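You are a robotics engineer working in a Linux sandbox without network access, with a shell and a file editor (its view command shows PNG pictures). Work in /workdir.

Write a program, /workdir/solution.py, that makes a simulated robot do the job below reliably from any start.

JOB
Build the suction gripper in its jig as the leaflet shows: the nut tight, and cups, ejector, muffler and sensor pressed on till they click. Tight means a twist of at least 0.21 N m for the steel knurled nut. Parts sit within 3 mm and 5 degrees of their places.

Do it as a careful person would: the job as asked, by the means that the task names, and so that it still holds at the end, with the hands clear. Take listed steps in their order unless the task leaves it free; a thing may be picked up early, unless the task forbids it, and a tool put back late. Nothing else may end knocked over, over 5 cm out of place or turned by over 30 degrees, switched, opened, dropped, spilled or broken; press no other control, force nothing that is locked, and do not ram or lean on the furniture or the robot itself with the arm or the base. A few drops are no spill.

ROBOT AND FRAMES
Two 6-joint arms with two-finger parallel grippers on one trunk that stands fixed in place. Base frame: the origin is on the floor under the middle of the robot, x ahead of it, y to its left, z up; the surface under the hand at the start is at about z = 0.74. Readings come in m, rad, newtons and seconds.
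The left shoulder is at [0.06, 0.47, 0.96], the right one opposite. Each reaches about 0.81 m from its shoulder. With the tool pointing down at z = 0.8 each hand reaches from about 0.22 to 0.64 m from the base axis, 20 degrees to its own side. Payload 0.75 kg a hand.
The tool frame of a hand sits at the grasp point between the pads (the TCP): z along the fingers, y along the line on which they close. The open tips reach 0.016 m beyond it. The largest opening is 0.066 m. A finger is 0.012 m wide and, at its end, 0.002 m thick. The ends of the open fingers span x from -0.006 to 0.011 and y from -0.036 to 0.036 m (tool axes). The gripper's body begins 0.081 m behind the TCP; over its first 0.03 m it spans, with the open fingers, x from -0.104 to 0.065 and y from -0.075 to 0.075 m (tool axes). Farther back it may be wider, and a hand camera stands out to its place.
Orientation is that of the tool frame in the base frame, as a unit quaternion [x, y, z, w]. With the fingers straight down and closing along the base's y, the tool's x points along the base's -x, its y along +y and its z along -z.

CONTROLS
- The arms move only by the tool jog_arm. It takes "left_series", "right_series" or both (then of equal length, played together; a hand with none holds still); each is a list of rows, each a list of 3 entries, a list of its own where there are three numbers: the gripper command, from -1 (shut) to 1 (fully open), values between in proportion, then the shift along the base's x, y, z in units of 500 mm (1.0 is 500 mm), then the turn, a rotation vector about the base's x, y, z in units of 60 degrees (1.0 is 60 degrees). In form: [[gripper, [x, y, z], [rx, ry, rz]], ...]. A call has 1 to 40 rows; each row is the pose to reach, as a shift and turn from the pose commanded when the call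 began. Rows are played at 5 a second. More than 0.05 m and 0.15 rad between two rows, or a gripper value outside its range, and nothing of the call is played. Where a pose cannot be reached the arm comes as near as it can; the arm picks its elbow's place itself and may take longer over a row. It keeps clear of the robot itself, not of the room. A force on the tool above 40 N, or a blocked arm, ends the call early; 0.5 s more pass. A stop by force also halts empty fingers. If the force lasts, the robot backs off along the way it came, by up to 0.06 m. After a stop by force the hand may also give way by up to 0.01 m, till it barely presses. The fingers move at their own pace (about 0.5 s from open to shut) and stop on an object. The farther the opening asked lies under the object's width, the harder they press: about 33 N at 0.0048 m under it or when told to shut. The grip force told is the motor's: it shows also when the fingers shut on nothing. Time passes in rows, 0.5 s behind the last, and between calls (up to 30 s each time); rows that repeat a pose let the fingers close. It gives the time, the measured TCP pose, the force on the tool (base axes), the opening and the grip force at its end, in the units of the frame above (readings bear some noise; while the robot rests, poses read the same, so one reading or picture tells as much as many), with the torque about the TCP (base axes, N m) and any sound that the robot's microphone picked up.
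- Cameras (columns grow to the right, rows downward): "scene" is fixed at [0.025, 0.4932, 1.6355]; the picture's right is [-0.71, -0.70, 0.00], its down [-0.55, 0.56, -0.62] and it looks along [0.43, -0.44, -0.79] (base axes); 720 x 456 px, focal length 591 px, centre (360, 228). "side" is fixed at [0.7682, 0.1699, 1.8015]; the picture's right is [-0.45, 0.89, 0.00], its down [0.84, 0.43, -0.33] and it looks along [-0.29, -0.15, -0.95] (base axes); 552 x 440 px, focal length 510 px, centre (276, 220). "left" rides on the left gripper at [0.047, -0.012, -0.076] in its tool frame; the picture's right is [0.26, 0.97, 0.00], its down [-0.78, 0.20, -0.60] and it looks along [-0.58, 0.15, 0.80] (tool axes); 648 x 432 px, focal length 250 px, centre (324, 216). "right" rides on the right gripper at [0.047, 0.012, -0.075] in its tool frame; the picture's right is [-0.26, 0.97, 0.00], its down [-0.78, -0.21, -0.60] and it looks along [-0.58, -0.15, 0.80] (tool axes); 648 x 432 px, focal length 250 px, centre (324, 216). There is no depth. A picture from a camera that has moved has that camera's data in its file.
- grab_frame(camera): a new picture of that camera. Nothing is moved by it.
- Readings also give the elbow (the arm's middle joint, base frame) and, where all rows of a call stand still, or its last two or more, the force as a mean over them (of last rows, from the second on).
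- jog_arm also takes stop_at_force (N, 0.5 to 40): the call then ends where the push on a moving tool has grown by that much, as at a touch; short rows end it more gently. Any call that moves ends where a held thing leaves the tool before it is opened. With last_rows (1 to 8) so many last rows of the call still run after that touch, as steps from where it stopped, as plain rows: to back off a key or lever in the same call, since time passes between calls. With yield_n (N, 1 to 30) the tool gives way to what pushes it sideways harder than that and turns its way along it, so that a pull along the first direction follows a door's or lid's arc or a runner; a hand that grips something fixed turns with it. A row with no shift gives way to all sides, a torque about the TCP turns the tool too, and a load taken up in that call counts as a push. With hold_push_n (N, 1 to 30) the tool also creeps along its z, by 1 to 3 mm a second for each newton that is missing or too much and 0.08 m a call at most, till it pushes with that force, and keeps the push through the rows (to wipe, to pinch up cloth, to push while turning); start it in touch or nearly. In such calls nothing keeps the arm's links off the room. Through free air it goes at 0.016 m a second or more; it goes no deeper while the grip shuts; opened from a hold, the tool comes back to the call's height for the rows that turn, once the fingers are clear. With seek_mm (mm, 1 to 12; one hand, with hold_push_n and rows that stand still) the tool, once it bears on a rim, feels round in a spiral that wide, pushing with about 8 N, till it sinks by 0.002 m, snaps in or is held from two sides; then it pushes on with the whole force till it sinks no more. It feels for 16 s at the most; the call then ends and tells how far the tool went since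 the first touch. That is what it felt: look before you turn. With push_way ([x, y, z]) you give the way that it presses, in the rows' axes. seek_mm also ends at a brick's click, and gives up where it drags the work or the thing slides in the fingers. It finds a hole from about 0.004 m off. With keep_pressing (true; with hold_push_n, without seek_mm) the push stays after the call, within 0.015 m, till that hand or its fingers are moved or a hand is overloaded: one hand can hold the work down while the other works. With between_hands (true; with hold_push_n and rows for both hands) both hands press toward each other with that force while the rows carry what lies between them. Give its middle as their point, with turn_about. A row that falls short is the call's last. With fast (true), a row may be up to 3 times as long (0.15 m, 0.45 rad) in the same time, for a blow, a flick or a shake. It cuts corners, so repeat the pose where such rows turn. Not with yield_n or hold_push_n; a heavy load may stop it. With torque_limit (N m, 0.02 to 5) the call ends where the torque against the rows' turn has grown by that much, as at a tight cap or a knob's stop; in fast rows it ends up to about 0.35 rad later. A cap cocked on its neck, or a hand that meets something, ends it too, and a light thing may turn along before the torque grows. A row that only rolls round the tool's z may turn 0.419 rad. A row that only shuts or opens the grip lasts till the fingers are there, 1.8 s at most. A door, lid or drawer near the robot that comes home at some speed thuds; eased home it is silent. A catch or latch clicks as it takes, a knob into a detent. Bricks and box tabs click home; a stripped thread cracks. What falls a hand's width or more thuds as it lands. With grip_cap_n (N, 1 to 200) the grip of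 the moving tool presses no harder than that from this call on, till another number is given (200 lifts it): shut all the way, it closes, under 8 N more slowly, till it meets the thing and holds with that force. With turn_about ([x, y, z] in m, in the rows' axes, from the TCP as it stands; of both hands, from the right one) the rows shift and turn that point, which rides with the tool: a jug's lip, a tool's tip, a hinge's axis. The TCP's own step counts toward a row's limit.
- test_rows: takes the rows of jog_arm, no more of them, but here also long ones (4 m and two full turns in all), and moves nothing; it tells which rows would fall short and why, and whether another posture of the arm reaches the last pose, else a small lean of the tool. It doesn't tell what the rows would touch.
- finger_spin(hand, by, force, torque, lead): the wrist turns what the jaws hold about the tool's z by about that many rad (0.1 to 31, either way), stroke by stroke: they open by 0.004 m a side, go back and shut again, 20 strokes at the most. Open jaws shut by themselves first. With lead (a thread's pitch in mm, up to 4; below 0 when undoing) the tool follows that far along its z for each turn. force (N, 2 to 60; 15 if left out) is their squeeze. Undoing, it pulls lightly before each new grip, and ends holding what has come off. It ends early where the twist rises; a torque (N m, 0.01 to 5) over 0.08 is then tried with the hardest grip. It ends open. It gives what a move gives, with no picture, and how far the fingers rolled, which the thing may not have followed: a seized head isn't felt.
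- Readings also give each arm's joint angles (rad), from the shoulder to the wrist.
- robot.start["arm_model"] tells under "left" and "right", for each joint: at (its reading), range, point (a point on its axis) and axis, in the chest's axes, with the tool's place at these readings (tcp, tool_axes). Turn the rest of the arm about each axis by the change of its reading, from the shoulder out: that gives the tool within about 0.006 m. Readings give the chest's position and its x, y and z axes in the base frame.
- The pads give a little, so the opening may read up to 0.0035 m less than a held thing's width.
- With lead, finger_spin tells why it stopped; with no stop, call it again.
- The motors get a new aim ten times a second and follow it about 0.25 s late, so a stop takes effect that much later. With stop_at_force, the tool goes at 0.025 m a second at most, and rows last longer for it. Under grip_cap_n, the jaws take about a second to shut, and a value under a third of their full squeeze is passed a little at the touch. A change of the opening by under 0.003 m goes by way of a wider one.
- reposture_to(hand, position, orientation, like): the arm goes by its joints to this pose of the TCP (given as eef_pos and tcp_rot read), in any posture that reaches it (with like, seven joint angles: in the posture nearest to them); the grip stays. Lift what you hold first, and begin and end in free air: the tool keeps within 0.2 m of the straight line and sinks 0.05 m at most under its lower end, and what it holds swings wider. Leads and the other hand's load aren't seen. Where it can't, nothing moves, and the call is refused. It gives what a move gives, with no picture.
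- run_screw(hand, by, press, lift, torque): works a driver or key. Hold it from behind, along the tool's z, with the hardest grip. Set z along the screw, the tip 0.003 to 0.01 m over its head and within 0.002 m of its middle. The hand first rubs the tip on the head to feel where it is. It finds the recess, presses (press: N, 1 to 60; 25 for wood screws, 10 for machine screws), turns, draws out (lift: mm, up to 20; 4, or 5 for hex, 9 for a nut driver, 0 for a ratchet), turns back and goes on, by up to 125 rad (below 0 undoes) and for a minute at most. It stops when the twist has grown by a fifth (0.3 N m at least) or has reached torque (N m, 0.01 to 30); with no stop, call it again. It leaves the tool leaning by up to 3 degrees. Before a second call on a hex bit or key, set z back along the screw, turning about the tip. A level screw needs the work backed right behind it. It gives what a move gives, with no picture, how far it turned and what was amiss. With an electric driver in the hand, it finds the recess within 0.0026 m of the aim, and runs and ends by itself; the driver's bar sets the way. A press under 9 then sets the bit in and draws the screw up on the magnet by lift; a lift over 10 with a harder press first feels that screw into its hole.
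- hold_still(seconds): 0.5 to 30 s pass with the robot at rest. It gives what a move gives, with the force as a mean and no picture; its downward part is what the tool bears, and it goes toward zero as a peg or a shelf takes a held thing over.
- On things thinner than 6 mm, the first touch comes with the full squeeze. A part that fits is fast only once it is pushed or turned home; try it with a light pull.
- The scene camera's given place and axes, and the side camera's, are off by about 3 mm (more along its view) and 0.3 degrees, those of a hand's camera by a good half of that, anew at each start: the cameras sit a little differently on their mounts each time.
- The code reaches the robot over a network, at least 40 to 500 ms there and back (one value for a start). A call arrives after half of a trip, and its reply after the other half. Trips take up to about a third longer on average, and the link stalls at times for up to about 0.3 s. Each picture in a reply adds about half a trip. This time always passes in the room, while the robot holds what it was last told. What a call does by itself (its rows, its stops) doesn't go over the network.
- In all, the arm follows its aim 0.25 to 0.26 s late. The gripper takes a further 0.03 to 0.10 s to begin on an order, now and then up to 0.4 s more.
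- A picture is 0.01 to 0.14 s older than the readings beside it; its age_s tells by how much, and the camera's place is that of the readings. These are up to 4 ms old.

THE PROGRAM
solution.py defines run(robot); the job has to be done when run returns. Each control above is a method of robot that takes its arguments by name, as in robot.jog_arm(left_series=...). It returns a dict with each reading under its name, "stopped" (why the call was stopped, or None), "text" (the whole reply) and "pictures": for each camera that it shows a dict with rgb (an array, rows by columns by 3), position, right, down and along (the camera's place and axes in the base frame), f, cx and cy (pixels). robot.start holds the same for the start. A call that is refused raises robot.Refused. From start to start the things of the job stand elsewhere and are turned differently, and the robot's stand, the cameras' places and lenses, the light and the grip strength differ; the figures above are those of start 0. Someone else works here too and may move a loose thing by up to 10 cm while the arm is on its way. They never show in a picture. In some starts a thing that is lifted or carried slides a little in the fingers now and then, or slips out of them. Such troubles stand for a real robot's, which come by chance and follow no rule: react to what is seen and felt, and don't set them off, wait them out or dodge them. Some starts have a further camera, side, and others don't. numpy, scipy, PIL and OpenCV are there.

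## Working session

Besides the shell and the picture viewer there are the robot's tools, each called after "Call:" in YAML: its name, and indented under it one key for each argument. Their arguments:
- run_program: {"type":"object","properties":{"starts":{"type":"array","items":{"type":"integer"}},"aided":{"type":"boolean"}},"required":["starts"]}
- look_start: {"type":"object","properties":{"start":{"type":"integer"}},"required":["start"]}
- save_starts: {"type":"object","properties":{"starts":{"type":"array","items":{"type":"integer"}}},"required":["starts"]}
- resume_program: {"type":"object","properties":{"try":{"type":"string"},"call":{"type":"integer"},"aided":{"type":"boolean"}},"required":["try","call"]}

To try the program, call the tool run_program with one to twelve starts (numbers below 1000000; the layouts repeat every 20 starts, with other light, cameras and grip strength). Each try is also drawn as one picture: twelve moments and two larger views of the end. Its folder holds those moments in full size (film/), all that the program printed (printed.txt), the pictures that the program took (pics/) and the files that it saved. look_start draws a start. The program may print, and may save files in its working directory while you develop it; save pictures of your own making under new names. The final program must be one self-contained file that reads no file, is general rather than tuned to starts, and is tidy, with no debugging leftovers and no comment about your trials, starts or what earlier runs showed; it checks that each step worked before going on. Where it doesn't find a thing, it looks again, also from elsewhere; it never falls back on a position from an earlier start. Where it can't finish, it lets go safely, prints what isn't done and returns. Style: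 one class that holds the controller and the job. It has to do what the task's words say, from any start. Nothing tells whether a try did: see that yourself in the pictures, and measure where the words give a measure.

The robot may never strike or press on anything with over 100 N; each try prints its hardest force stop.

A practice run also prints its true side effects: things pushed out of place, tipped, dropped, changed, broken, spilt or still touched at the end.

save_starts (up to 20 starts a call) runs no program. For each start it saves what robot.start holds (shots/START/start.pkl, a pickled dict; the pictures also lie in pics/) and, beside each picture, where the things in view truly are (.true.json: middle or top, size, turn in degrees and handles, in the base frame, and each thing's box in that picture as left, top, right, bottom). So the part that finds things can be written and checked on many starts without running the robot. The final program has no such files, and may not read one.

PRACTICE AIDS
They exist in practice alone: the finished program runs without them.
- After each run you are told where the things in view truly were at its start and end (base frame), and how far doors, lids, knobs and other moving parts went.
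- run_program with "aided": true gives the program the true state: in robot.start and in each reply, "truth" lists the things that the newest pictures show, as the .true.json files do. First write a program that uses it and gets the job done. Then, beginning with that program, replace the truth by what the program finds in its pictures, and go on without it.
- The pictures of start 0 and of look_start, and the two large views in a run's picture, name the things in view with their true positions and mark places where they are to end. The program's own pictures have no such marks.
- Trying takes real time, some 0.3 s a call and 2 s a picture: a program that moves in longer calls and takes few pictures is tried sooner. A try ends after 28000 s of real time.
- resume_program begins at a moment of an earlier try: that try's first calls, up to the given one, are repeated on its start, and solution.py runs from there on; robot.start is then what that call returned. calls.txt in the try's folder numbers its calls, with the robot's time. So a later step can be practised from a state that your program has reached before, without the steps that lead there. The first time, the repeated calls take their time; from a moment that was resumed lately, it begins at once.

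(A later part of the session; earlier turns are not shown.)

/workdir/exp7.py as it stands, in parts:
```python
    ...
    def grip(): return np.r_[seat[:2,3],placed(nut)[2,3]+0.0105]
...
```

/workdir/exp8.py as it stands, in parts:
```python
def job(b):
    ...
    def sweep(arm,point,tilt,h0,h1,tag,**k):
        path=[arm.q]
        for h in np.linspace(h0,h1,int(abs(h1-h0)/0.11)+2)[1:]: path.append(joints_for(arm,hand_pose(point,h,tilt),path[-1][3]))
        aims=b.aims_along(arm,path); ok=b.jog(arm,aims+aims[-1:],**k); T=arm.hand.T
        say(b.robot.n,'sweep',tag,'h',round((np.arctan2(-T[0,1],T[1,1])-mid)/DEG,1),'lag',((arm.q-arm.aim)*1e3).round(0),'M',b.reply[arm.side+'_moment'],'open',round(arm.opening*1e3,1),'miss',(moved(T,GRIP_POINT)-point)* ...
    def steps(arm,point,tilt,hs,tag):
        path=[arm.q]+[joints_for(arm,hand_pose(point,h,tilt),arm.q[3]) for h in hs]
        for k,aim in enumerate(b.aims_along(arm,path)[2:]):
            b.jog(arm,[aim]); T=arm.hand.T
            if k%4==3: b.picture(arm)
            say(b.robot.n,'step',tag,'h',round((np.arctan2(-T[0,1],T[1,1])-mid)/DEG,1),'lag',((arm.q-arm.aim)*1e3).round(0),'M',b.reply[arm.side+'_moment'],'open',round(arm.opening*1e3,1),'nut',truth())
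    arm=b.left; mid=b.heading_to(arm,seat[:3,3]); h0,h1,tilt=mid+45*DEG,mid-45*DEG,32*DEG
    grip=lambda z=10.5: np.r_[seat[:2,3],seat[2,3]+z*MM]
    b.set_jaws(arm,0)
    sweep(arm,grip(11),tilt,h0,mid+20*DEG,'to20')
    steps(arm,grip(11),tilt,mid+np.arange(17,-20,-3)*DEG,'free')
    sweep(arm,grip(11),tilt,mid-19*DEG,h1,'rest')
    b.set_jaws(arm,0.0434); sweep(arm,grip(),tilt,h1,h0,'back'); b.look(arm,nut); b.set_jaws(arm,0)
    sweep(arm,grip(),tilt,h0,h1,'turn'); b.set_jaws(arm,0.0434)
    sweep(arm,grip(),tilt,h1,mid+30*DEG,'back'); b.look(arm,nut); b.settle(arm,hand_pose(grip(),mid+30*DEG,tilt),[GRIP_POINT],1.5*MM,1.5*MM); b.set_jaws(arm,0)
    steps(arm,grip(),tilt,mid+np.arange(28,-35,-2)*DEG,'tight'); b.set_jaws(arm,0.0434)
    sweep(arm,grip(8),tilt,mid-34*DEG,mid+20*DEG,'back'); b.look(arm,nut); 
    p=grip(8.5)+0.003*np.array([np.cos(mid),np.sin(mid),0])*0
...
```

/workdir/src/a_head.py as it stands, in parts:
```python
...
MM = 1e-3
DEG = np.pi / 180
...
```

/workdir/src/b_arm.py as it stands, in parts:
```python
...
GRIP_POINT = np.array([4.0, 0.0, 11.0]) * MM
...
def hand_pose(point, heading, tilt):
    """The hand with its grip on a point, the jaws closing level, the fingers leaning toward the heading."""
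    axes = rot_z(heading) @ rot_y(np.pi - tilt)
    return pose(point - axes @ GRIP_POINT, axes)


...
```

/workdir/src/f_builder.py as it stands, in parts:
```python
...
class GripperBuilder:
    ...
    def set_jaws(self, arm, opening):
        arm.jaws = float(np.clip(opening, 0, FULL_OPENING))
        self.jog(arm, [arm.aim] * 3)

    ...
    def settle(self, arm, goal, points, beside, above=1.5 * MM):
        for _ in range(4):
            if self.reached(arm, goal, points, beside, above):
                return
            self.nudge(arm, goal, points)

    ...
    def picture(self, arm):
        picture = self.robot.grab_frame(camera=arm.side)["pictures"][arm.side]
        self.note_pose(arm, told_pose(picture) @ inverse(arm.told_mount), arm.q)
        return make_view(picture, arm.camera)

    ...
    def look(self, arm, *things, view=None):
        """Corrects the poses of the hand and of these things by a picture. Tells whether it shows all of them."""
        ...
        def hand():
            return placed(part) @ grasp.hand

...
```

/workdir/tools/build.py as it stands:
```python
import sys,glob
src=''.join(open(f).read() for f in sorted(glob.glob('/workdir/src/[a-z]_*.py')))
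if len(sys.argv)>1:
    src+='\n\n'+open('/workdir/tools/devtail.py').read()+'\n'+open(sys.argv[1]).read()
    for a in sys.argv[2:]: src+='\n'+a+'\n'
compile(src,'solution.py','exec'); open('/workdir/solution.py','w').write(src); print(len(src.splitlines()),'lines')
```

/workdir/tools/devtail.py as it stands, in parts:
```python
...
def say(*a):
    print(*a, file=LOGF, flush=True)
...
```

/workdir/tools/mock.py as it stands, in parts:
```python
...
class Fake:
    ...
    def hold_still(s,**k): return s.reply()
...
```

```bash
cd /workdir; grep -E "step|sweep|jaws|#|Error" runs/027_start3/log.txt | sed -E 's/ +/ /g; s/\[ /[/g; s/ ?\]/]/g; s/\. / /g' | cut -c1-130
```

```text
448 jaws 0.0 -> 30.5 force 26.0
449 sweep to20 h 19.5 lag [-2 48 8 1 1 2.] M [0.54, 0.16, 0.1] open 30.5 miss [-0.15 0.36 -0.21]
450 step free h 16.6 lag [-2 47 9 3 1 0.] M [0.46, 0.11, 0.15] open 30.5 nut 166.0
451 step free h 13.7 lag [-3 47 9 5 0 -4.] M [0.51, 0.14, 0.08] open 30.5 nut 163.0
452 step free h 10.5 lag [-2 45 14 3 -6 1.] M [0.52, 0.19, 0.07] open 30.5 nut 160.0
454 step free h 7.7 lag [-2 47 9 -1 3 1.] M [0.32, 0.0, 0.06] open 30.5 nut 157.0
455 step free h 4.6 lag [-4 45 16 9 -6 -6.] M [0.26, 0.0, 0.03] open 30.5 nut 154.0
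456 step free h 1.6 lag [-3 4 24 7 -8 -4.] M [0.11, -0.23, 0.03] open 30.5 nut 151.0
457 step free h -1.3 lag [-4 5 21 12 -6 -8.] M [-0.08, -0.42, 0.02] open 30.5 nut 148.0
459 step free h -4.7 lag [-2 5 22 -2 -7 8.] M [0.16, -0.13, -0.03] open 30.5 nut 145.0
460 step free h -7.6 lag [-2 6 19 0 -5 6.] M [0.02, -0.38, 0.05] open 30.5 nut 142.0
461 step free h -10.6 lag [-3 5 21 4 -7 3.] M [-0.15, -0.52, 0.07] open 30.5 nut 139.0
462 step free h -13.6 lag [-3 3 27 1 -15 8.] M [0.05, -0.34, 0.1] open 30.5 nut 136.0
464 step free h -16.5 lag [-4 2 31 3 -19 5.] M [-0.17, -0.55, 0.06] open 30.5 nut 133.0
465 step free h -19.4 lag [-4 3 26 7 -14 -2.] M [-0.13, -0.5, 0.12] open 30.5 nut 130.0
466 sweep rest h -45.3 lag [-2 9 15 4 -7 -3.] M [-0.24, -0.37, 0.24] open 30.5 miss [0.34 0.14 -0.49]
467 jaws 43.4 -> 43.5 force 0.0
468 sweep back h 44.9 lag [1 8 20 -5 -5 2.] M [-0.36, -0.07, -0.18] open 43.5 miss [-1.45 0.09 -1.69]
470 jaws 0.0 -> 30.5 force 26.2
471 sweep turn h -45.7 lag [-2 8 18 8 -5 3.] M [-0.1, -0.56, 0.2] open 30.5 miss [-0.05 1.37 -1.44]
472 jaws 43.4 -> 43.6 force 0.2
473 sweep back h 30.0 lag [0 10 15 2 -2 -5.] M [-0.3, -0.12, -0.12] open 43.6 miss [-0.34 -0.37 -0.99]
476 jaws 0.0 -> 31.1 force 26.0
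477 step tight h 27.6 lag [-2 50 4 2 3 2.] M [0.42, 0.03, 0.15] open 31.1 nut 11.0
478 step tight h 25.8 lag [-3 48 8 4 0 -6.] M [0.15, -0.13, 0.03] open 31.1 nut 10.0
479 step tight h 23.7 lag [-2 50 1 -5 7 6.] M [0.35, 0.05, 0.1] open 31.1 nut 7.0
481 step tight h 22.0 lag [-4 48 9 9 0 -13.] M [0.43, 0.23, 0.17] open 31.1 nut 6.0
482 step tight h 19.8 lag [-3 52 -2 2 10 -3.] M [0.49, 0.13, 0.12] open 31.1 nut 4.0
483 step tight h 17.5 lag [-2 49 6 -3 -0 6.] M [0.47, 0.13, 0.1] open 31.1 nut 1.0
484 step tight h 15.8 lag [-2 51 -2 -3 11 2.] M [0.46, 0.08, 0.09] open 31.1 nut -1.0
486 step tight h 13.7 lag [-4 49 8 8 0 -6.] M [0.42, 0.25, 0.06] open 31.1 nut -3.0
487 step tight h 11.8 lag [-3 50 2 3 7 -4.] M [0.37, 0.09, 0.11] open 31.1 nut -4.0
488 step tight h 9.8 lag [-2 48 7 3 1 -4.] M [0.09, 0.02, 0.04] open 31.1 nut -7.0
489 step tight h 7.5 lag [-1 49 3 -6 6 8.] M [0.41, 0.09, 0.09] open 31.1 nut -9.0
491 step tight h 5.7 lag [-3 48 10 5 -3 -5.] M [0.19, -0.06, 0.02] open 31.1 nut -11.0
492 step tight h 3.7 lag [-3 48 7 2 1 -2.] M [0.17, -0.01, -0.01] open 31.1 nut -13.0
493 step tight h 1.8 lag [-2 47 7 -1 -3 -1.] M [-0.24, -0.39, 0.0] open 31.1 nut -15.0
494 step tight h -0.2 lag [-3 6 18 0 -4 -2.] M [0.42, 0.3, 0.02] open 31.1 nut -17.0
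496 step tight h -2.4 lag [-3 7 17 3 -1 -0.] M [-0.08, -0.41, 0.03] open 31.1 nut -19.0
497 step tight h -4.3 lag [-4 8 12 6 3 -4.] M [0.34, 0.15, -0.02] open 31.1 nut -21.0
498 step tight h -6.2 lag [-4 8 14 7 -2 -7.] M [-0.11, -0.35, 0.0] open 31.1 nut -23.0
499 step tight h -8.3 lag [-3 10 10 1 1 -1.] M [0.11, 0.0, -0.01] open 31.1 nut -25.0
501 step tight h -10.2 lag [-3 9 15 0 -3 -3.] M [-0.19, -0.46, 0.07] open 31.1 nut -26.0
502 step tight h -12.4 lag [-3 8 16 -3 -5 3.] M [-0.17, -0.44, 0.09] open 31.1 nut -29.0
503 step tight h -14.3 lag [-3 7 18 -3 -8 3.] M [-0.12, -0.4, 0.13] open 31.1 nut -31.0
504 step tight h -16.5 lag [-3 4 26 -6 -15 11.] M [-0.19, -0.52, 0.11] open 31.1 nut -33.0
506 step tight h -18.1 lag [-3 4 25 -1 -10 -1.] M [-0.03, -0.35, 0.14] open 31.1 nut -34.0
507 step tight h -20.5 lag [-2 4 23 -6 -8 8.] M [0.0, -0.46, 0.15] open 31.1 nut -37.0
508 step tight h -22.1 lag [-3 3 26 -2 -14 0.] M [-0.04, -0.38, 0.15] open 31.1 nut -38.0
509 step tight h -24.3 lag [-2 4 25 -5 -13 7.] M [-0.06, -0.46, 0.18] open 31.1 nut -41.0
511 step tight h -26.4 lag [-2 2 32 -8 -18 11.] M [-0.06, -0.43, 0.22] open 31.1 nut -43.0
512 step tight h -28.3 lag [-3 5 23 -1 -10 2.] M [-0.05, -0.37, 0.15] open 31.1 nut -45.0
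513 step tight h -30.4 lag [-3 2 29 -6 -15 9.] M [-0.04, -0.39, 0.18] open 31.1 nut -47.0
514 step tight h -32.3 lag [-2 2 29 -7 -16 8.] M [-0.04, -0.44, 0.23] open 31.1 nut -49.0
516 step tight h -34.3 lag [-3 4 26 -2 -14 4.] M [-0.01, -0.39, 0.16] open 31.1 nut -51.0
517 jaws 43.4 -> 43.1 force 0.0
518 sweep back h 20.0 lag [4 7 16 -1 -7 -1.] M [-0.22, -0.05, -0.04] open 43.1 miss [1.05 -0.24 0.09]
521 jaws 0.0 -> 31.3 force 26.3
522 step deep h 18.1 lag [-3 45 14 7 -6 -14.] M [0.31, 0.15, 0.08] open 31.3 nut -52.0
523 step deep h 16.1 lag [-4 44 16 14 -9 -19.] M [0.3, 0.17, 0.14] open 31.3 nut -54.0
524 step deep h 13.9 lag [-1 46 12 1 -5 -5.] M [0.42, 0.21, 0.07] open 31.3 nut -56.0
526 step deep h 12.0 lag [-3 48 9 6 -1 -11.] M [0.34, 0.25, 0.11] open 31.3 nut -58.0
527 step deep h 10.2 lag [-4 49 5 11 2 -18.] M [0.32, 0.29, 0.12] open 31.3 nut -60.0
528 step deep h 8.3 lag [-4 50 3 13 6 -22.] M [0.3, 0.29, 0.11] open 31.3 nut -62.0
529 step deep h 6.4 lag [-5 50 0 14 9 -24.] M [0.31, 0.23, 0.08] open 31.3 nut -64.0
531 step deep h 3.9 lag [-3 49 7 5 2 -8.] M [0.2, 0.16, 0.07] open 31.3 nut -66.0
532 step deep h 1.9 lag [-2 48 6 3 3 -7.] M [0.22, 0.1, 0.08] open 31.3 nut -68.0
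533 step deep h -0.1 lag [-2 6 18 -2 -5 -3.] M [-0.02, -0.35, 0.1] open 31.3 nut -70.0
534 step deep h -1.8 lag [-4 6 19 9 -7 -16.] M [-0.12, -0.31, 0.14] open 31.3 nut -72.0
536 step deep h -3.8 lag [-2 5 22 1 -8 -11.] M [-0.09, -0.42, 0.17] open 31.3 nut -73.0
537 step deep h -5.9 lag [-2 5 21 0 -8 -8.] M [-0.1, -0.34, 0.17] open 31.3 nut -73.0
538 step deep h -8.0 lag [-3 4 23 5 -9 -10.] M [-0.11, -0.36, 0.17] open 31.3 nut -74.0
539 step deep h -10.0 lag [-2 3 25 -3 -12 -3.] M [-0.07, -0.42, 0.19] open 31.0 nut -74.0
541 step deep h -11.9 lag [-3 3 28 2 -17 -8.] M [-0.13, -0.36, 0.24] open 31.0 nut -74.0
542 step deep h -13.8 lag [-2 3 25 -3 -14 -7.] M [-0.28, -0.32, 0.24] open 30.6 nut -75.0
543 step deep h -15.4 lag [-3 3 25 4 -14 -19.] M [-0.09, -0.36, 0.32] open 30.6 nut -76.0
544 step deep h -17.3 lag [-4 3 27 4 -18 -20.] M [-0.08, -0.35, 0.37] open 30.6 nut -78.0
545 jaws 43.4 -> 43.3 force 0.0
```

```bash
cd /workdir; python3 - <<'E'
s=open('exp8.py').read()
s=s[:s.index("    b.set_jaws(arm,0)\n    sweep(arm,grip(11),tilt,h0")]
s+='''    def now(): T=arm.hand.T; return np.arctan2(-T[0,1],T[1,1])
    for z,tag in ((10.5,'A'),(8.5,'B'),(10.5,'C')):
        sweep(arm,grip(z),tilt,now(),mid+18*DEG,'back'); b.look(arm,nut)
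        b.settle(arm,hand_pose(grip(z),mid+18*DEG,tilt),[GRIP_POINT],1.5*MM,1.2*MM); b.set_jaws(arm,0)
        steps(arm,grip(z),tilt,mid+np.arange(15,-22,-3)*DEG,tag)
        if tag=='C':
            r=b.robot.hold_still(seconds=5); say('still',r['left_moment'])
        b.set_jaws(arm,0.0434)
    sweep(arm,grip(),tilt,now(),mid+18*DEG,'back'); b.look(arm,nut)
    steps(arm,grip(),tilt,mid+np.arange(15,-22,-6)*DEG,'open')
    sweep(arm,grip(),tilt,now(),mid+18*DEG,'back'); b.set_jaws(arm,0)
    steps(arm,grip(),tilt,mid+np.arange(15,-10,-6)*DEG,'D')
    steps(arm,grip(),tilt,mid+np.arange(-7,22,2)*DEG,'undo'); b.set_jaws(arm,0.0434); b.look(arm,nut)
'''
s=s.replace("if k%4==3: b.picture(arm)","")
open('exp8.py','w').write(s)
E
python3 tools/build.py exp8.py "RESUME='/workdir/runs/027_start3/cp_547.pkl'"; ls runs/027_start3/cp*
```

```text
1698 lines
runs/027_start3/cp_547.pkl
```

Call:
resume_program:
  try: "027_start3"
  call: 547
  aided: true

```text
start 3: the program ran to its end; ended at 1171 s after 88 calls; force stops 0; side effects: none; picture: runs/028_start3/film.png
truly, at the start (base frame, m): round tool flange middle [0.399, -0.139, 0.767], turned -58.0 degrees; orange gripper frame middle [0.63, -0.214, 0.761], turned -75.0 degrees; steel cup stem middle [0.53, 0.381, 0.779], turned -86.0 degrees; red spring sleeve middle [0.471, 0.378, 0.758], turned -86.0 degrees; steel cup stem middle [0.534, 0.327, 0.779], turned -86.0 degrees; red spring sleeve middle [0.474, 0.323, 0.758], turned -86.0 degrees; steel cup stem middle [0.538, 0.272, 0.779], turned -86.0 degrees; red spring sleeve middle [0.478, 0.268, 0.758], turned -86.0 degrees; steel cup stem middle [0.541, 0.217, 0.779], turned -86.0 degrees; red spring sleeve middle [0.481,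 0.213, 0.758], turned -86.0 degrees; blue suction cup middle [0.411, 0.374, 0.764], turned -86.0 degrees; blue suction cup middle [0.414, 0.319, 0.764], turned -86.0 degrees; blue suction cup middle [0.418, 0.264, 0.764], turned -86.0 degrees; blue suction cup middle [0.421, 0.209, 0.764], turned -86.0 degrees; steel knurled nut middle [0.489, -0.233, 0.747], turned -94.0 degrees; black vacuum ejector middle [0.378, -0.301, 0.752], turned -67.0 degrees
truly, at the end (base frame, m): round tool flange middle [0.535, 0.03, 0.777], turned 0.0 degrees; orange gripper frame middle [0.535, 0.03, 0.791], turned -89.0 degrees; steel cup stem middle [0.487, 0.12, 0.793], turned -125.0 degrees; red spring sleeve middle [0.47, 0.378, 0.758], turned -86.0 degrees; steel cup stem middle [0.583, 0.12, 0.793], turned -107.0 degrees; red spring sleeve middle [0.473, 0.323, 0.758], turned -86.0 degrees; steel cup stem middle [0.505, -0.06, 0.793], turned -135.0 degrees; red spring sleeve middle [0.477, 0.268, 0.758], turned -86.0 degrees; steel cup stem middle [0.567, -0.06, 0.793], turned -122.0 degrees; red spring sleeve middle [0.481, 0.213, 0.758], turned -86.0 degrees; blue suction cup middle [0.41, 0.374, 0.764], turned -86.0 degrees; blue suction cup middle [0.413, 0.319, 0.764], turned -86.0 degrees; blue suction cup middle [0.417, 0.264, 0.764], turned -86.0 degrees; blue suction cup middle [0.421, 0.209, 0.764], turned -86.0 degrees; steel knurled nut middle [0.535, 0.03, 0.799], turned -162.0 degrees; black vacuum ejector middle [0.378, -0.301, 0.752], turned -67.0 degrees
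calls 635
```

```bash
cd /workdir; grep -E "step|sweep|still|#|Error" runs/028_start3/log.txt | sed -E 's/ +/ /g; s/\[ /[/g; s/ ?\]/]/g; s/\. / /g' | cut -c1-120
```

```text
548 sweep back h 17.8 lag [1 13 11 -4 -1 3.] M [-0.36, -0.17, -0.04] open 43.3 miss [-0.62 -1.3 -2.74]
552 step A h 15.1 lag [-4 50 4 13 1 -18.] M [0.39, 0.17, 0.13] open 30.7 nut -78.0
553 step A h 12.2 lag [-1 49 7 3 -5 -13.] M [0.48, 0.09, 0.34] open 30.7 nut -78.0
554 step A h 9.6 lag [-2 48 9 5 -6 -24.] M [0.46, 0.18, 0.37] open 30.7 nut -80.0
555 step A h 6.9 lag [-3 49 7 9 -7 -33.] M [0.47, 0.21, 0.46] open 30.7 nut -82.0
556 step A h 3.9 lag [-2 50 5 1 -4 -25.] M [0.45, 0.22, 0.49] open 30.7 nut -84.0
557 step A h 1.1 lag [-2 7 18 1 -13 -29.] M [0.13, -0.08, 0.56] open 30.7 nut -86.0
558 step A h -1.9 lag [-2 8 17 1 -13 -29.] M [-0.19, -0.31, 0.45] open 30.7 nut -86.0
559 step A h -5.0 lag [-3 6 23 3 -19 -28.] M [-0.15, -0.33, 0.39] open 31.2 nut -86.0
560 step A h -8.6 lag [-1 8 20 -10 -15 -7.] M [-0.02, -0.27, 0.34] open 31.2 nut -86.0
561 step A h -11.4 lag [-3 8 19 3 -16 -20.] M [-0.08, -0.26, 0.33] open 31.2 nut -86.0
562 step A h -14.6 lag [-3 3 28 -1 -23 -11.] M [-0.09, -0.36, 0.32] open 31.2 nut -86.0
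563 step A h -17.7 lag [-3 4 27 -1 -22 -9.] M [-0.07, -0.37, 0.26] open 31.2 nut -86.0
564 step A h -21.1 lag [-3 7 20 3 -11 -7.] M [-0.09, -0.3, 0.25] open 31.2 nut -86.0
566 sweep back h 17.9 lag [3 6 23 -1 -8 -2.] M [-0.36, -0.11, -0.09] open 43.6 miss [-0.76 0.6 -1.68]
570 step B h 15.4 lag [-2 50 3 7 -3 -18.] M [0.4, 0.14, 0.3] open 31.2 nut -86.0
571 step B h 12.4 lag [-2 48 8 7 -7 -20.] M [0.39, 0.16, 0.25] open 31.2 nut -86.0
572 step B h 9.2 lag [-2 48 8 4 -4 -13.] M [0.17, 0.05, 0.09] open 31.2 nut -86.0
573 step B h 6.2 lag [-3 49 4 6 2 -14.] M [0.44, 0.18, 0.16] open 30.8 nut -86.0
574 step B h 3.6 lag [-2 49 5 4 2 -19.] M [0.48, 0.23, 0.27] open 30.4 nut -87.0
575 step B h 1.0 lag [-2 5 19 1 -7 -27.] M [-0.04, -0.29, 0.47] open 30.4 nut -87.0
576 step B h -1.8 lag [-3 8 13 6 -2 -35.] M [-0.13, -0.29, 0.52] open 30.4 nut -87.0
577 step B h -5.3 lag [-2 9 12 4 -1 -23.] M [0.29, 0.14, 0.31] open 31.1 nut -87.0
578 step B h -8.2 lag [-2 10 9 3 3 -24.] M [-0.1, -0.39, 0.39] open 31.1 nut -87.0
579 step B h -11.4 lag [-3 7 18 -2 -12 -15.] M [-0.11, -0.4, 0.35] open 31.1 nut -87.0
580 step B h -14.7 lag [-2 7 18 -3 -10 -9.] M [-0.11, -0.4, 0.39] open 31.1 nut -87.0
581 step B h -18.0 lag [-2 7 19 -2 -9 -4.] M [-0.08, -0.38, 0.28] open 31.1 nut -87.0
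582 step B h -20.8 lag [-3 4 23 7 -12 -11.] M [-0.1, -0.31, 0.25] open 31.1 nut -87.0
584 sweep back h 17.8 lag [3 10 18 4 -5 -0.] M [-0.32, -0.18, -0.08] open 43.8 miss [-0.05 0.83 -2.49]
588 step C h 15.5 lag [-3 52 1 5 6 -18.] M [0.38, 0.21, 0.3] open 30.9 nut -88.0
589 step C h 12.2 lag [-2 52 2 -1 2 -8.] M [0.41, 0.2, 0.27] open 30.9 nut -88.0
590 step C h 9.3 lag [-2 52 1 0 4 -10.] M [0.43, 0.17, 0.17] open 30.9 nut -88.0
591 step C h 6.1 lag [-2 53 1 2 4 -8.] M [0.36, 0.27, 0.07] open 30.5 nut -87.0
592 step C h 3.3 lag [-3 53 0 4 6 -14.] M [0.31, 0.0, 0.24] open 30.5 nut -88.0
593 step C h 1.2 lag [-4 10 13 12 -4 -38.] M [-0.16, -0.4, 0.4] open 30.5 nut -88.0
594 step C h -1.5 lag [-4 11 13 8 -6 -41.] M [0.36, 0.33, 0.46] open 30.5 nut -88.0
595 step C h -5.1 lag [-3 8 18 5 -8 -27.] M [-0.15, -0.35, 0.42] open 31.0 nut -88.0
596 step C h -8.4 lag [-3 6 22 4 -13 -20.] M [-0.19, -0.39, 0.35] open 31.0 nut -88.0
597 step C h -11.5 lag [-2 8 16 2 -4 -17.] M [-0.05, -0.38, 0.36] open 31.0 nut -88.0
598 step C h -14.5 lag [-2 7 22 -2 -13 -13.] M [-0.05, -0.37, 0.36] open 31.0 nut -88.0
599 step C h -17.5 lag [-2 9 17 4 -6 -18.] M [-0.05, -0.38, 0.3] open 31.0 nut -88.0
600 step C h -20.7 lag [-3 2 33 -0 -25 -5.] M [-0.03, -0.37, 0.26] open 31.0 nut -88.0
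still [-0.06, -0.32, 0.16]
603 sweep back h 17.7 lag [3 9 17 -5 -6 7.] M [-0.25, -0.14, -0.01] open 43.6 miss [-0.37 0.19 -1.86]
605 step open h 14.8 lag [-3 44 10 9 6 -6.] M [0.34, 0.17, 0.06] open 43.6 nut -88.0
606 step open h 8.9 lag [-2 45 9 5 -2 -6.] M [0.09, -0.04, -0.02] open 43.6 nut -88.0
607 step open h 2.8 lag [1 5 17 2 0 2.] M [0.15, -0.01, -0.05] open 43.6 nut -88.0
608 step open h -3.2 lag [1 4 19 -1 -5 4.] M [0.01, -0.08, -0.03] open 43.6 nut -88.0
609 step open h -9.4 lag [1 5 21 -4 -8 9.] M [-0.01, -0.15, 0.01] open 43.6 nut -88.0
610 step open h -15.0 lag [-2 3 26 7 -9 -8.] M [-0.07, -0.31, 0.03] open 43.6 nut -88.0
611 step open h -21.1 lag [-3 3 27 6 -10 -5.] M [-0.03, -0.3, 0.11] open 43.6 nut -88.0
612 sweep back h 17.8 lag [1 7 21 0 -6 0.] M [-0.33, -0.14, -0.08] open 43.6 miss [-1.2 0.27 -1.72]
614 step D h 15.7 lag [-5 49 11 13 -3 -30.] M [0.33, 0.21, 0.33] open 31.1 nut -89.0
615 step D h 9.4 lag [-3 50 10 5 -4 -16.] M [0.35, 0.25, 0.2] open 31.1 nut -89.0
616 step D h 3.2 lag [-4 10 15 10 -1 -15.] M [0.05, -0.23, 0.15] open 30.6 nut -89.0
617 step D h -1.6 lag [-3 10 18 8 -5 -40.] M [0.1, -0.22, 0.48] open 30.6 nut -89.0
618 step D h -8.1 lag [-3 6 25 3 -14 -23.] M [-0.09, -0.34, 0.41] open 30.9 nut -89.0
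619 step undo h -7.0 lag [3 51 6 -3 6 -0.] M [-0.15, 0.15, -0.04] open 30.9 nut -88.0
620 step undo h -5.5 lag [2 53 2 -3 9 8.] M [0.21, 0.45, -0.16] open 30.6 nut -87.0
621 step undo h -3.7 lag [3 52 4 -8 5 16.] M [0.21, 0.36, -0.13] open 30.6 nut -87.0
622 step undo h -1.7 lag [2 52 6 -2 -2 12.] M [0.29, 0.43, -0.12] open 30.3 nut -87.0
623 step undo h 0.1 lag [3 52 19 -9 -7 21.] M [-0.31, -0.21, -0.15] open 30.3 nut -87.0
624 step undo h 2.0 lag [2 9 20 -3 -11 19.] M [0.13, 0.51, -0.39] open 30.3 nut -87.0
625 step undo h 3.5 lag [4 8 22 -11 -13 36.] M [-0.42, -0.15, -0.48] open 30.3 nut -87.0
626 step undo h 5.4 lag [3 7 23 -7 -12 35.] M [-0.41, -0.2, -0.52] open 30.6 nut -86.0
627 step undo h 7.6 lag [1 7 25 0 -15 24.] M [-0.51, -0.11, -0.48] open 30.6 nut -84.0
628 step undo h 9.7 lag [1 7 25 2 -16 21.] M [-0.26, -0.1, -0.45] open 30.6 nut -82.0
629 step undo h 12.1 lag [0 8 20 4 -8 12.] M [-0.4, -0.21, -0.41] open 30.6 nut -80.0
630 step undo h 13.7 lag [1 6 26 1 -15 19.] M [-0.19, -0.15, -0.31] open 30.6 nut -78.0
631 step undo h 16.1 lag [1 10 17 -2 -5 17.] M [-0.36, -0.24, -0.29] open 30.6 nut -76.0
632 step undo h 18.1 lag [0 7 24 6 -12 9.] M [-0.27, -0.06, -0.28] open 30.6 nut -74.0
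633 step undo h 20.0 lag [2 7 24 0 -15 16.] M [-0.17, -0.1, -0.27] open 30.6 nut -72.0
```

```bash
cd /workdir && ls && wc -l src/*.py && cat src/a_head.py src/b_arm.py
```

```text
exp1.py
exp2.py
exp3.py
exp4.py
exp5.py
exp6.py
exp7.py
exp8.py
pics
runs
shots
solution.py
src
start0
tools
v
   88 src/a_head.py
  125 src/b_arm.py
  340 src/c_vision.py
  141 src/d_shapes.py
  154 src/e_search.py
  720 src/f_builder.py
 1568 total
"""Builds the suction gripper in its jig, in the order of the leaflet.

The arms are soft and their readings are off by degrees, so every grasp and every insertion is steered by the
hand's own camera: models of the jig and the parts are fitted to the edges in its pictures.
"""
from types import SimpleNamespace

import cv2
import numpy as np
from scipy.spatial import ConvexHull
from scipy.spatial.transform import Rotation

MM = 1e-3
DEG = np.pi / 180
UP = np.array([0.0, 0.0, 1.0])


# ---------------------------------------------------------------- poses (4 x 4 matrices)

def rot_x(a):
    return np.array([[1, 0, 0], [0, np.cos(a), -np.sin(a)], [0, np.sin(a), np.cos(a)]])


def rot_y(a):
    return np.array([[np.cos(a), 0, np.sin(a)], [0, 1, 0], [-np.sin(a), 0, np.cos(a)]])


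def rot_z(a):
    return np.array([[np.cos(a), -np.sin(a), 0], [np.sin(a), np.cos(a), 0], [0, 0, 1]])


def pose(position=(0, 0, 0), axes=None):
    T = np.eye(4)
    T[:3, 3] = position
    if axes is not None:
        T[:3, :3] = axes
    return T


def upright(position, yaw=0.0):
    return pose(position, rot_z(yaw))


def inverse(T):
    return pose(-T[:3, :3].T @ T[:3, 3], T[:3, :3].T)


def moved(T, points):
    return np.asarray(points) @ T[:3, :3].T + T[:3, 3]


def shifted(T, shift):
    return pose(T[:3, 3] + shift, T[:3, :3])


def rotation_vector(R):
    return Rotation.from_matrix(R).as_rotvec()


def twist_pose(twist):
    return pose(twist[:3], Rotation.from_rotvec(twist[3:]).as_matrix())


def twist_between(A, B):
    """Shift and turn from pose A to pose B, in A's axes."""
    D = inverse(A) @ B
    return np.r_[D[:3, 3], rotation_vector(D[:3, :3])]


def yaw_of(T):
    return np.arctan2(T[1, 0] - T[0, 1], T[0, 0] + T[1, 1])


def lean_of(T):
    return np.arccos(np.clip(T[2, 2], -1, 1))


def wrapped(angle, period=2 * np.pi):
    return (angle + period / 2) % period - period / 2


def unit(v):
    return v / (np.linalg.norm(v, axis=-1, keepdims=True) + 1e-12)


def spread(shift_mm, turn_deg):
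    """Covariance of a pose from its standard deviations: one number or three for each."""
    return np.diag(np.r_[np.ones(3) * shift_mm * MM, np.ones(3) * turn_deg * DEG] ** 2)


# ---------------------------------------------------------------- an arm, in the base's axes from its shoulder

UPPER_ARM, FOREARM, HAND = np.array([0.05955, 0.0, 0.3]), 0.3, 0.1998
JOINT_RANGE = np.array([[-3.0, -1.8, 0.05, -3.0, -1.8, -3.0], [3.0, 1.2, 3.0, 3.0, 2.15, 3.0]])
STIFFNESS = np.array([43.0, 265.0, 227.0, 78.0, 37.0, 10.4])
JOINT_SIGNS = {"left": np.array([-1, 1, 1, -1, 1, -1]), "right": np.ones(6)}
SHOULDERS = {"left": np.array([0.06, 0.47, 0.0]), "right": np.array([0.06, -0.47, 0.0])}
GRIP_POINT = np.array([4.0, 0.0, 11.0]) * MM


def read_pose(reply, side):
    return pose(reply[f"{side}_eef_pos"], Rotation.from_quat(reply[f"{side}_tcp_rot"]).as_matrix())


def told_pose(picture):
    """A camera's pose as it goes by the readings."""
    axes = np.array([picture["right"], picture["down"], picture["along"]]).T
    return pose(picture["position"], Rotation.from_matrix(axes).as_matrix())


def arm_pose(q):
    upper = rot_z(q[0]) @ rot_y(q[1])
    fore = upper @ rot_y(q[2] - np.pi / 2)
    axes = fore @ rot_x(q[3]) @ rot_y(q[4]) @ rot_x(q[5]) @ rot_y(np.pi / 2)
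    return pose(upper @ UPPER_ARM + FOREARM * fore[:, 0] + HAND * axes[:, 2], axes)


def wrist_place(T):
    return T[:3, 3] - HAND * T[:3, 2]


def arm_joints(T, roll=0.0):
    """The joint angles for a tool pose; of the wrist's two postures the one nearer to the given forearm roll."""
    wrist, upper = wrist_place(T), np.linalg.norm(UPPER_ARM)
    crook = np.arctan2(UPPER_ARM[0], UPPER_ARM[2])
    bend = np.arccos(np.clip((wrist @ wrist - upper ** 2 - FOREARM ** 2) / (2 * upper * FOREARM), -1, 1))
    waist = np.arctan2(wrist[1], wrist[0])
    shoulder = (np.arctan2(np.hypot(wrist[0], wrist[1]), wrist[2]) - crook
                - np.arctan2(FOREARM * np.sin(bend), upper + FOREARM * np.cos(bend)))
    M = (rot_z(waist) @ rot_y(shoulder + bend + crook - np.pi / 2)).T @ T[:3, :3] @ rot_y(-np.pi / 2)
    q = np.array([waist, shoulder, bend + crook, np.arctan2(M[1, 0], -M[2, 0]), np.arccos(np.clip(M[0, 0], -1, 1)),
                  np.arctan2(M[0, 1], M[0, 2])])
    if abs(wrapped(q[3] - roll)) > np.pi / 2:
        q[3:] = wrapped(q[3] + np.pi), -q[4], wrapped(q[5] + np.pi)
    return q


def slopes_of(function, x):
    """How a pose shifts and turns (in its own axes) with each of the numbers that it depends on."""
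    T = function(x)
    return np.array([twist_between(T, function(x + 1e-5 * step)) for step in np.eye(len(x))]).T / 1e-5


def weight_levers(q):
    """How far the weight that the shoulder, the elbow and the wrist's pitch bear stands out from them (m)."""
    elbow = (rot_y(q[1]) @ UPPER_ARM)[0]
    wrist = FOREARM * np.sin(q[1] + q[2])
    hand = rot_y(q[1] + q[2] - np.pi / 2) @ rot_x(q[3]) @ rot_y(q[4])
    return np.array([0, 0.9 * elbow + 0.55 * wrist + 0.025 * hand[0, 0], 0.55 * wrist + 0.025 * hand[0, 0], 0,
                     0.1 * (hand[0, 0] * hand[1, 1] - hand[1, 0] * hand[0, 1]), 0])


def hand_pose(point, heading, tilt):
    """The hand with its grip on a point, the jaws closing level, the fingers leaning toward the heading."""
    axes = rot_z(heading) @ rot_y(np.pi - tilt)
    return pose(point - axes @ GRIP_POINT, axes)


def camera_mount(side):
    mirror = 1 if side == "left" else -1
    axes = rot_z(-mirror * 14.87 * DEG) @ rot_y(-36.63 * DEG) @ rot_z(np.pi / 2)
    return pose(np.array([47.0, -12.5 * mirror, -75.0]) * MM, axes)


# What the readings leave out: the joints' zeros and their bending under weight, the stand's place against the jig,
# and two twists of the hand, one that stays and one that comes and goes with the posture.
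ERROR_SPREAD = np.r_[0.014, 0.014, 0.02, 0.035, 0.03, 0.04, 0.02, 0.04, 0.1, 0.015, 0.015, 0.002, 2.5 * DEG,
                     [1 * MM] * 3, [0.2 * DEG] * 3, [1 * MM] * 3, [0.25 * DEG] * 3]
PASSING = slice(19, 25)
WORK_MIDDLE = np.array([0.53, 0.0, 0.0])


def stand_of(arm, errors):
    return upright(WORK_MIDDLE + errors[9:12], errors[12]) @ pose(arm.shoulder - WORK_MIDDLE)


def joint_errors(q, errors):
    return errors[:6] + weight_levers(q) * np.r_[0, errors[6:8], 0, errors[8], 0]


def true_pose(arm, q, errors=None):
    errors = arm.errors if errors is None else errors
    return stand_of(arm, errors) @ arm_pose(q + joint_errors(q, errors)) @ twist_pose(errors[13:19] + errors[PASSING])


def from_shoulder(arm, T):
    twist = twist_pose(arm.errors[13:19] + arm.errors[PASSING])
    return inverse(stand_of(arm, arm.errors)) @ T @ inverse(twist)


def joints_for(arm, T, roll=0.0):
    """The readings at which the hand truly has this pose."""
    q = arm_joints(from_shoulder(arm, T), roll)
    return q - joint_errors(q - joint_errors(q, arm.errors), arm.errors)


def stretch_of(arm, q):
    return np.linalg.norm(wrist_place(arm_pose(q)))


def sag_of(q):
    """How far the resting joints lie beyond their aim when friction holds none of their load."""
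    return weight_levers(q) * np.array([0, 0.074, 0.038, 0, 0.09, 0])


def drag_of(sag):
    """How far the aim must lead a joint to keep it moving against its friction."""
    return np.array([2.6, 8.5 + 430 * sag[1], 6.5, 2.5, 4, 3]) * 1e-3


def backed_off(T, distance):
    """The hand drawn back midway between straight up and along its fingers, which keeps the grip point in view."""
    return shifted(T, distance * unit(UP - T[:3, 2]))
```

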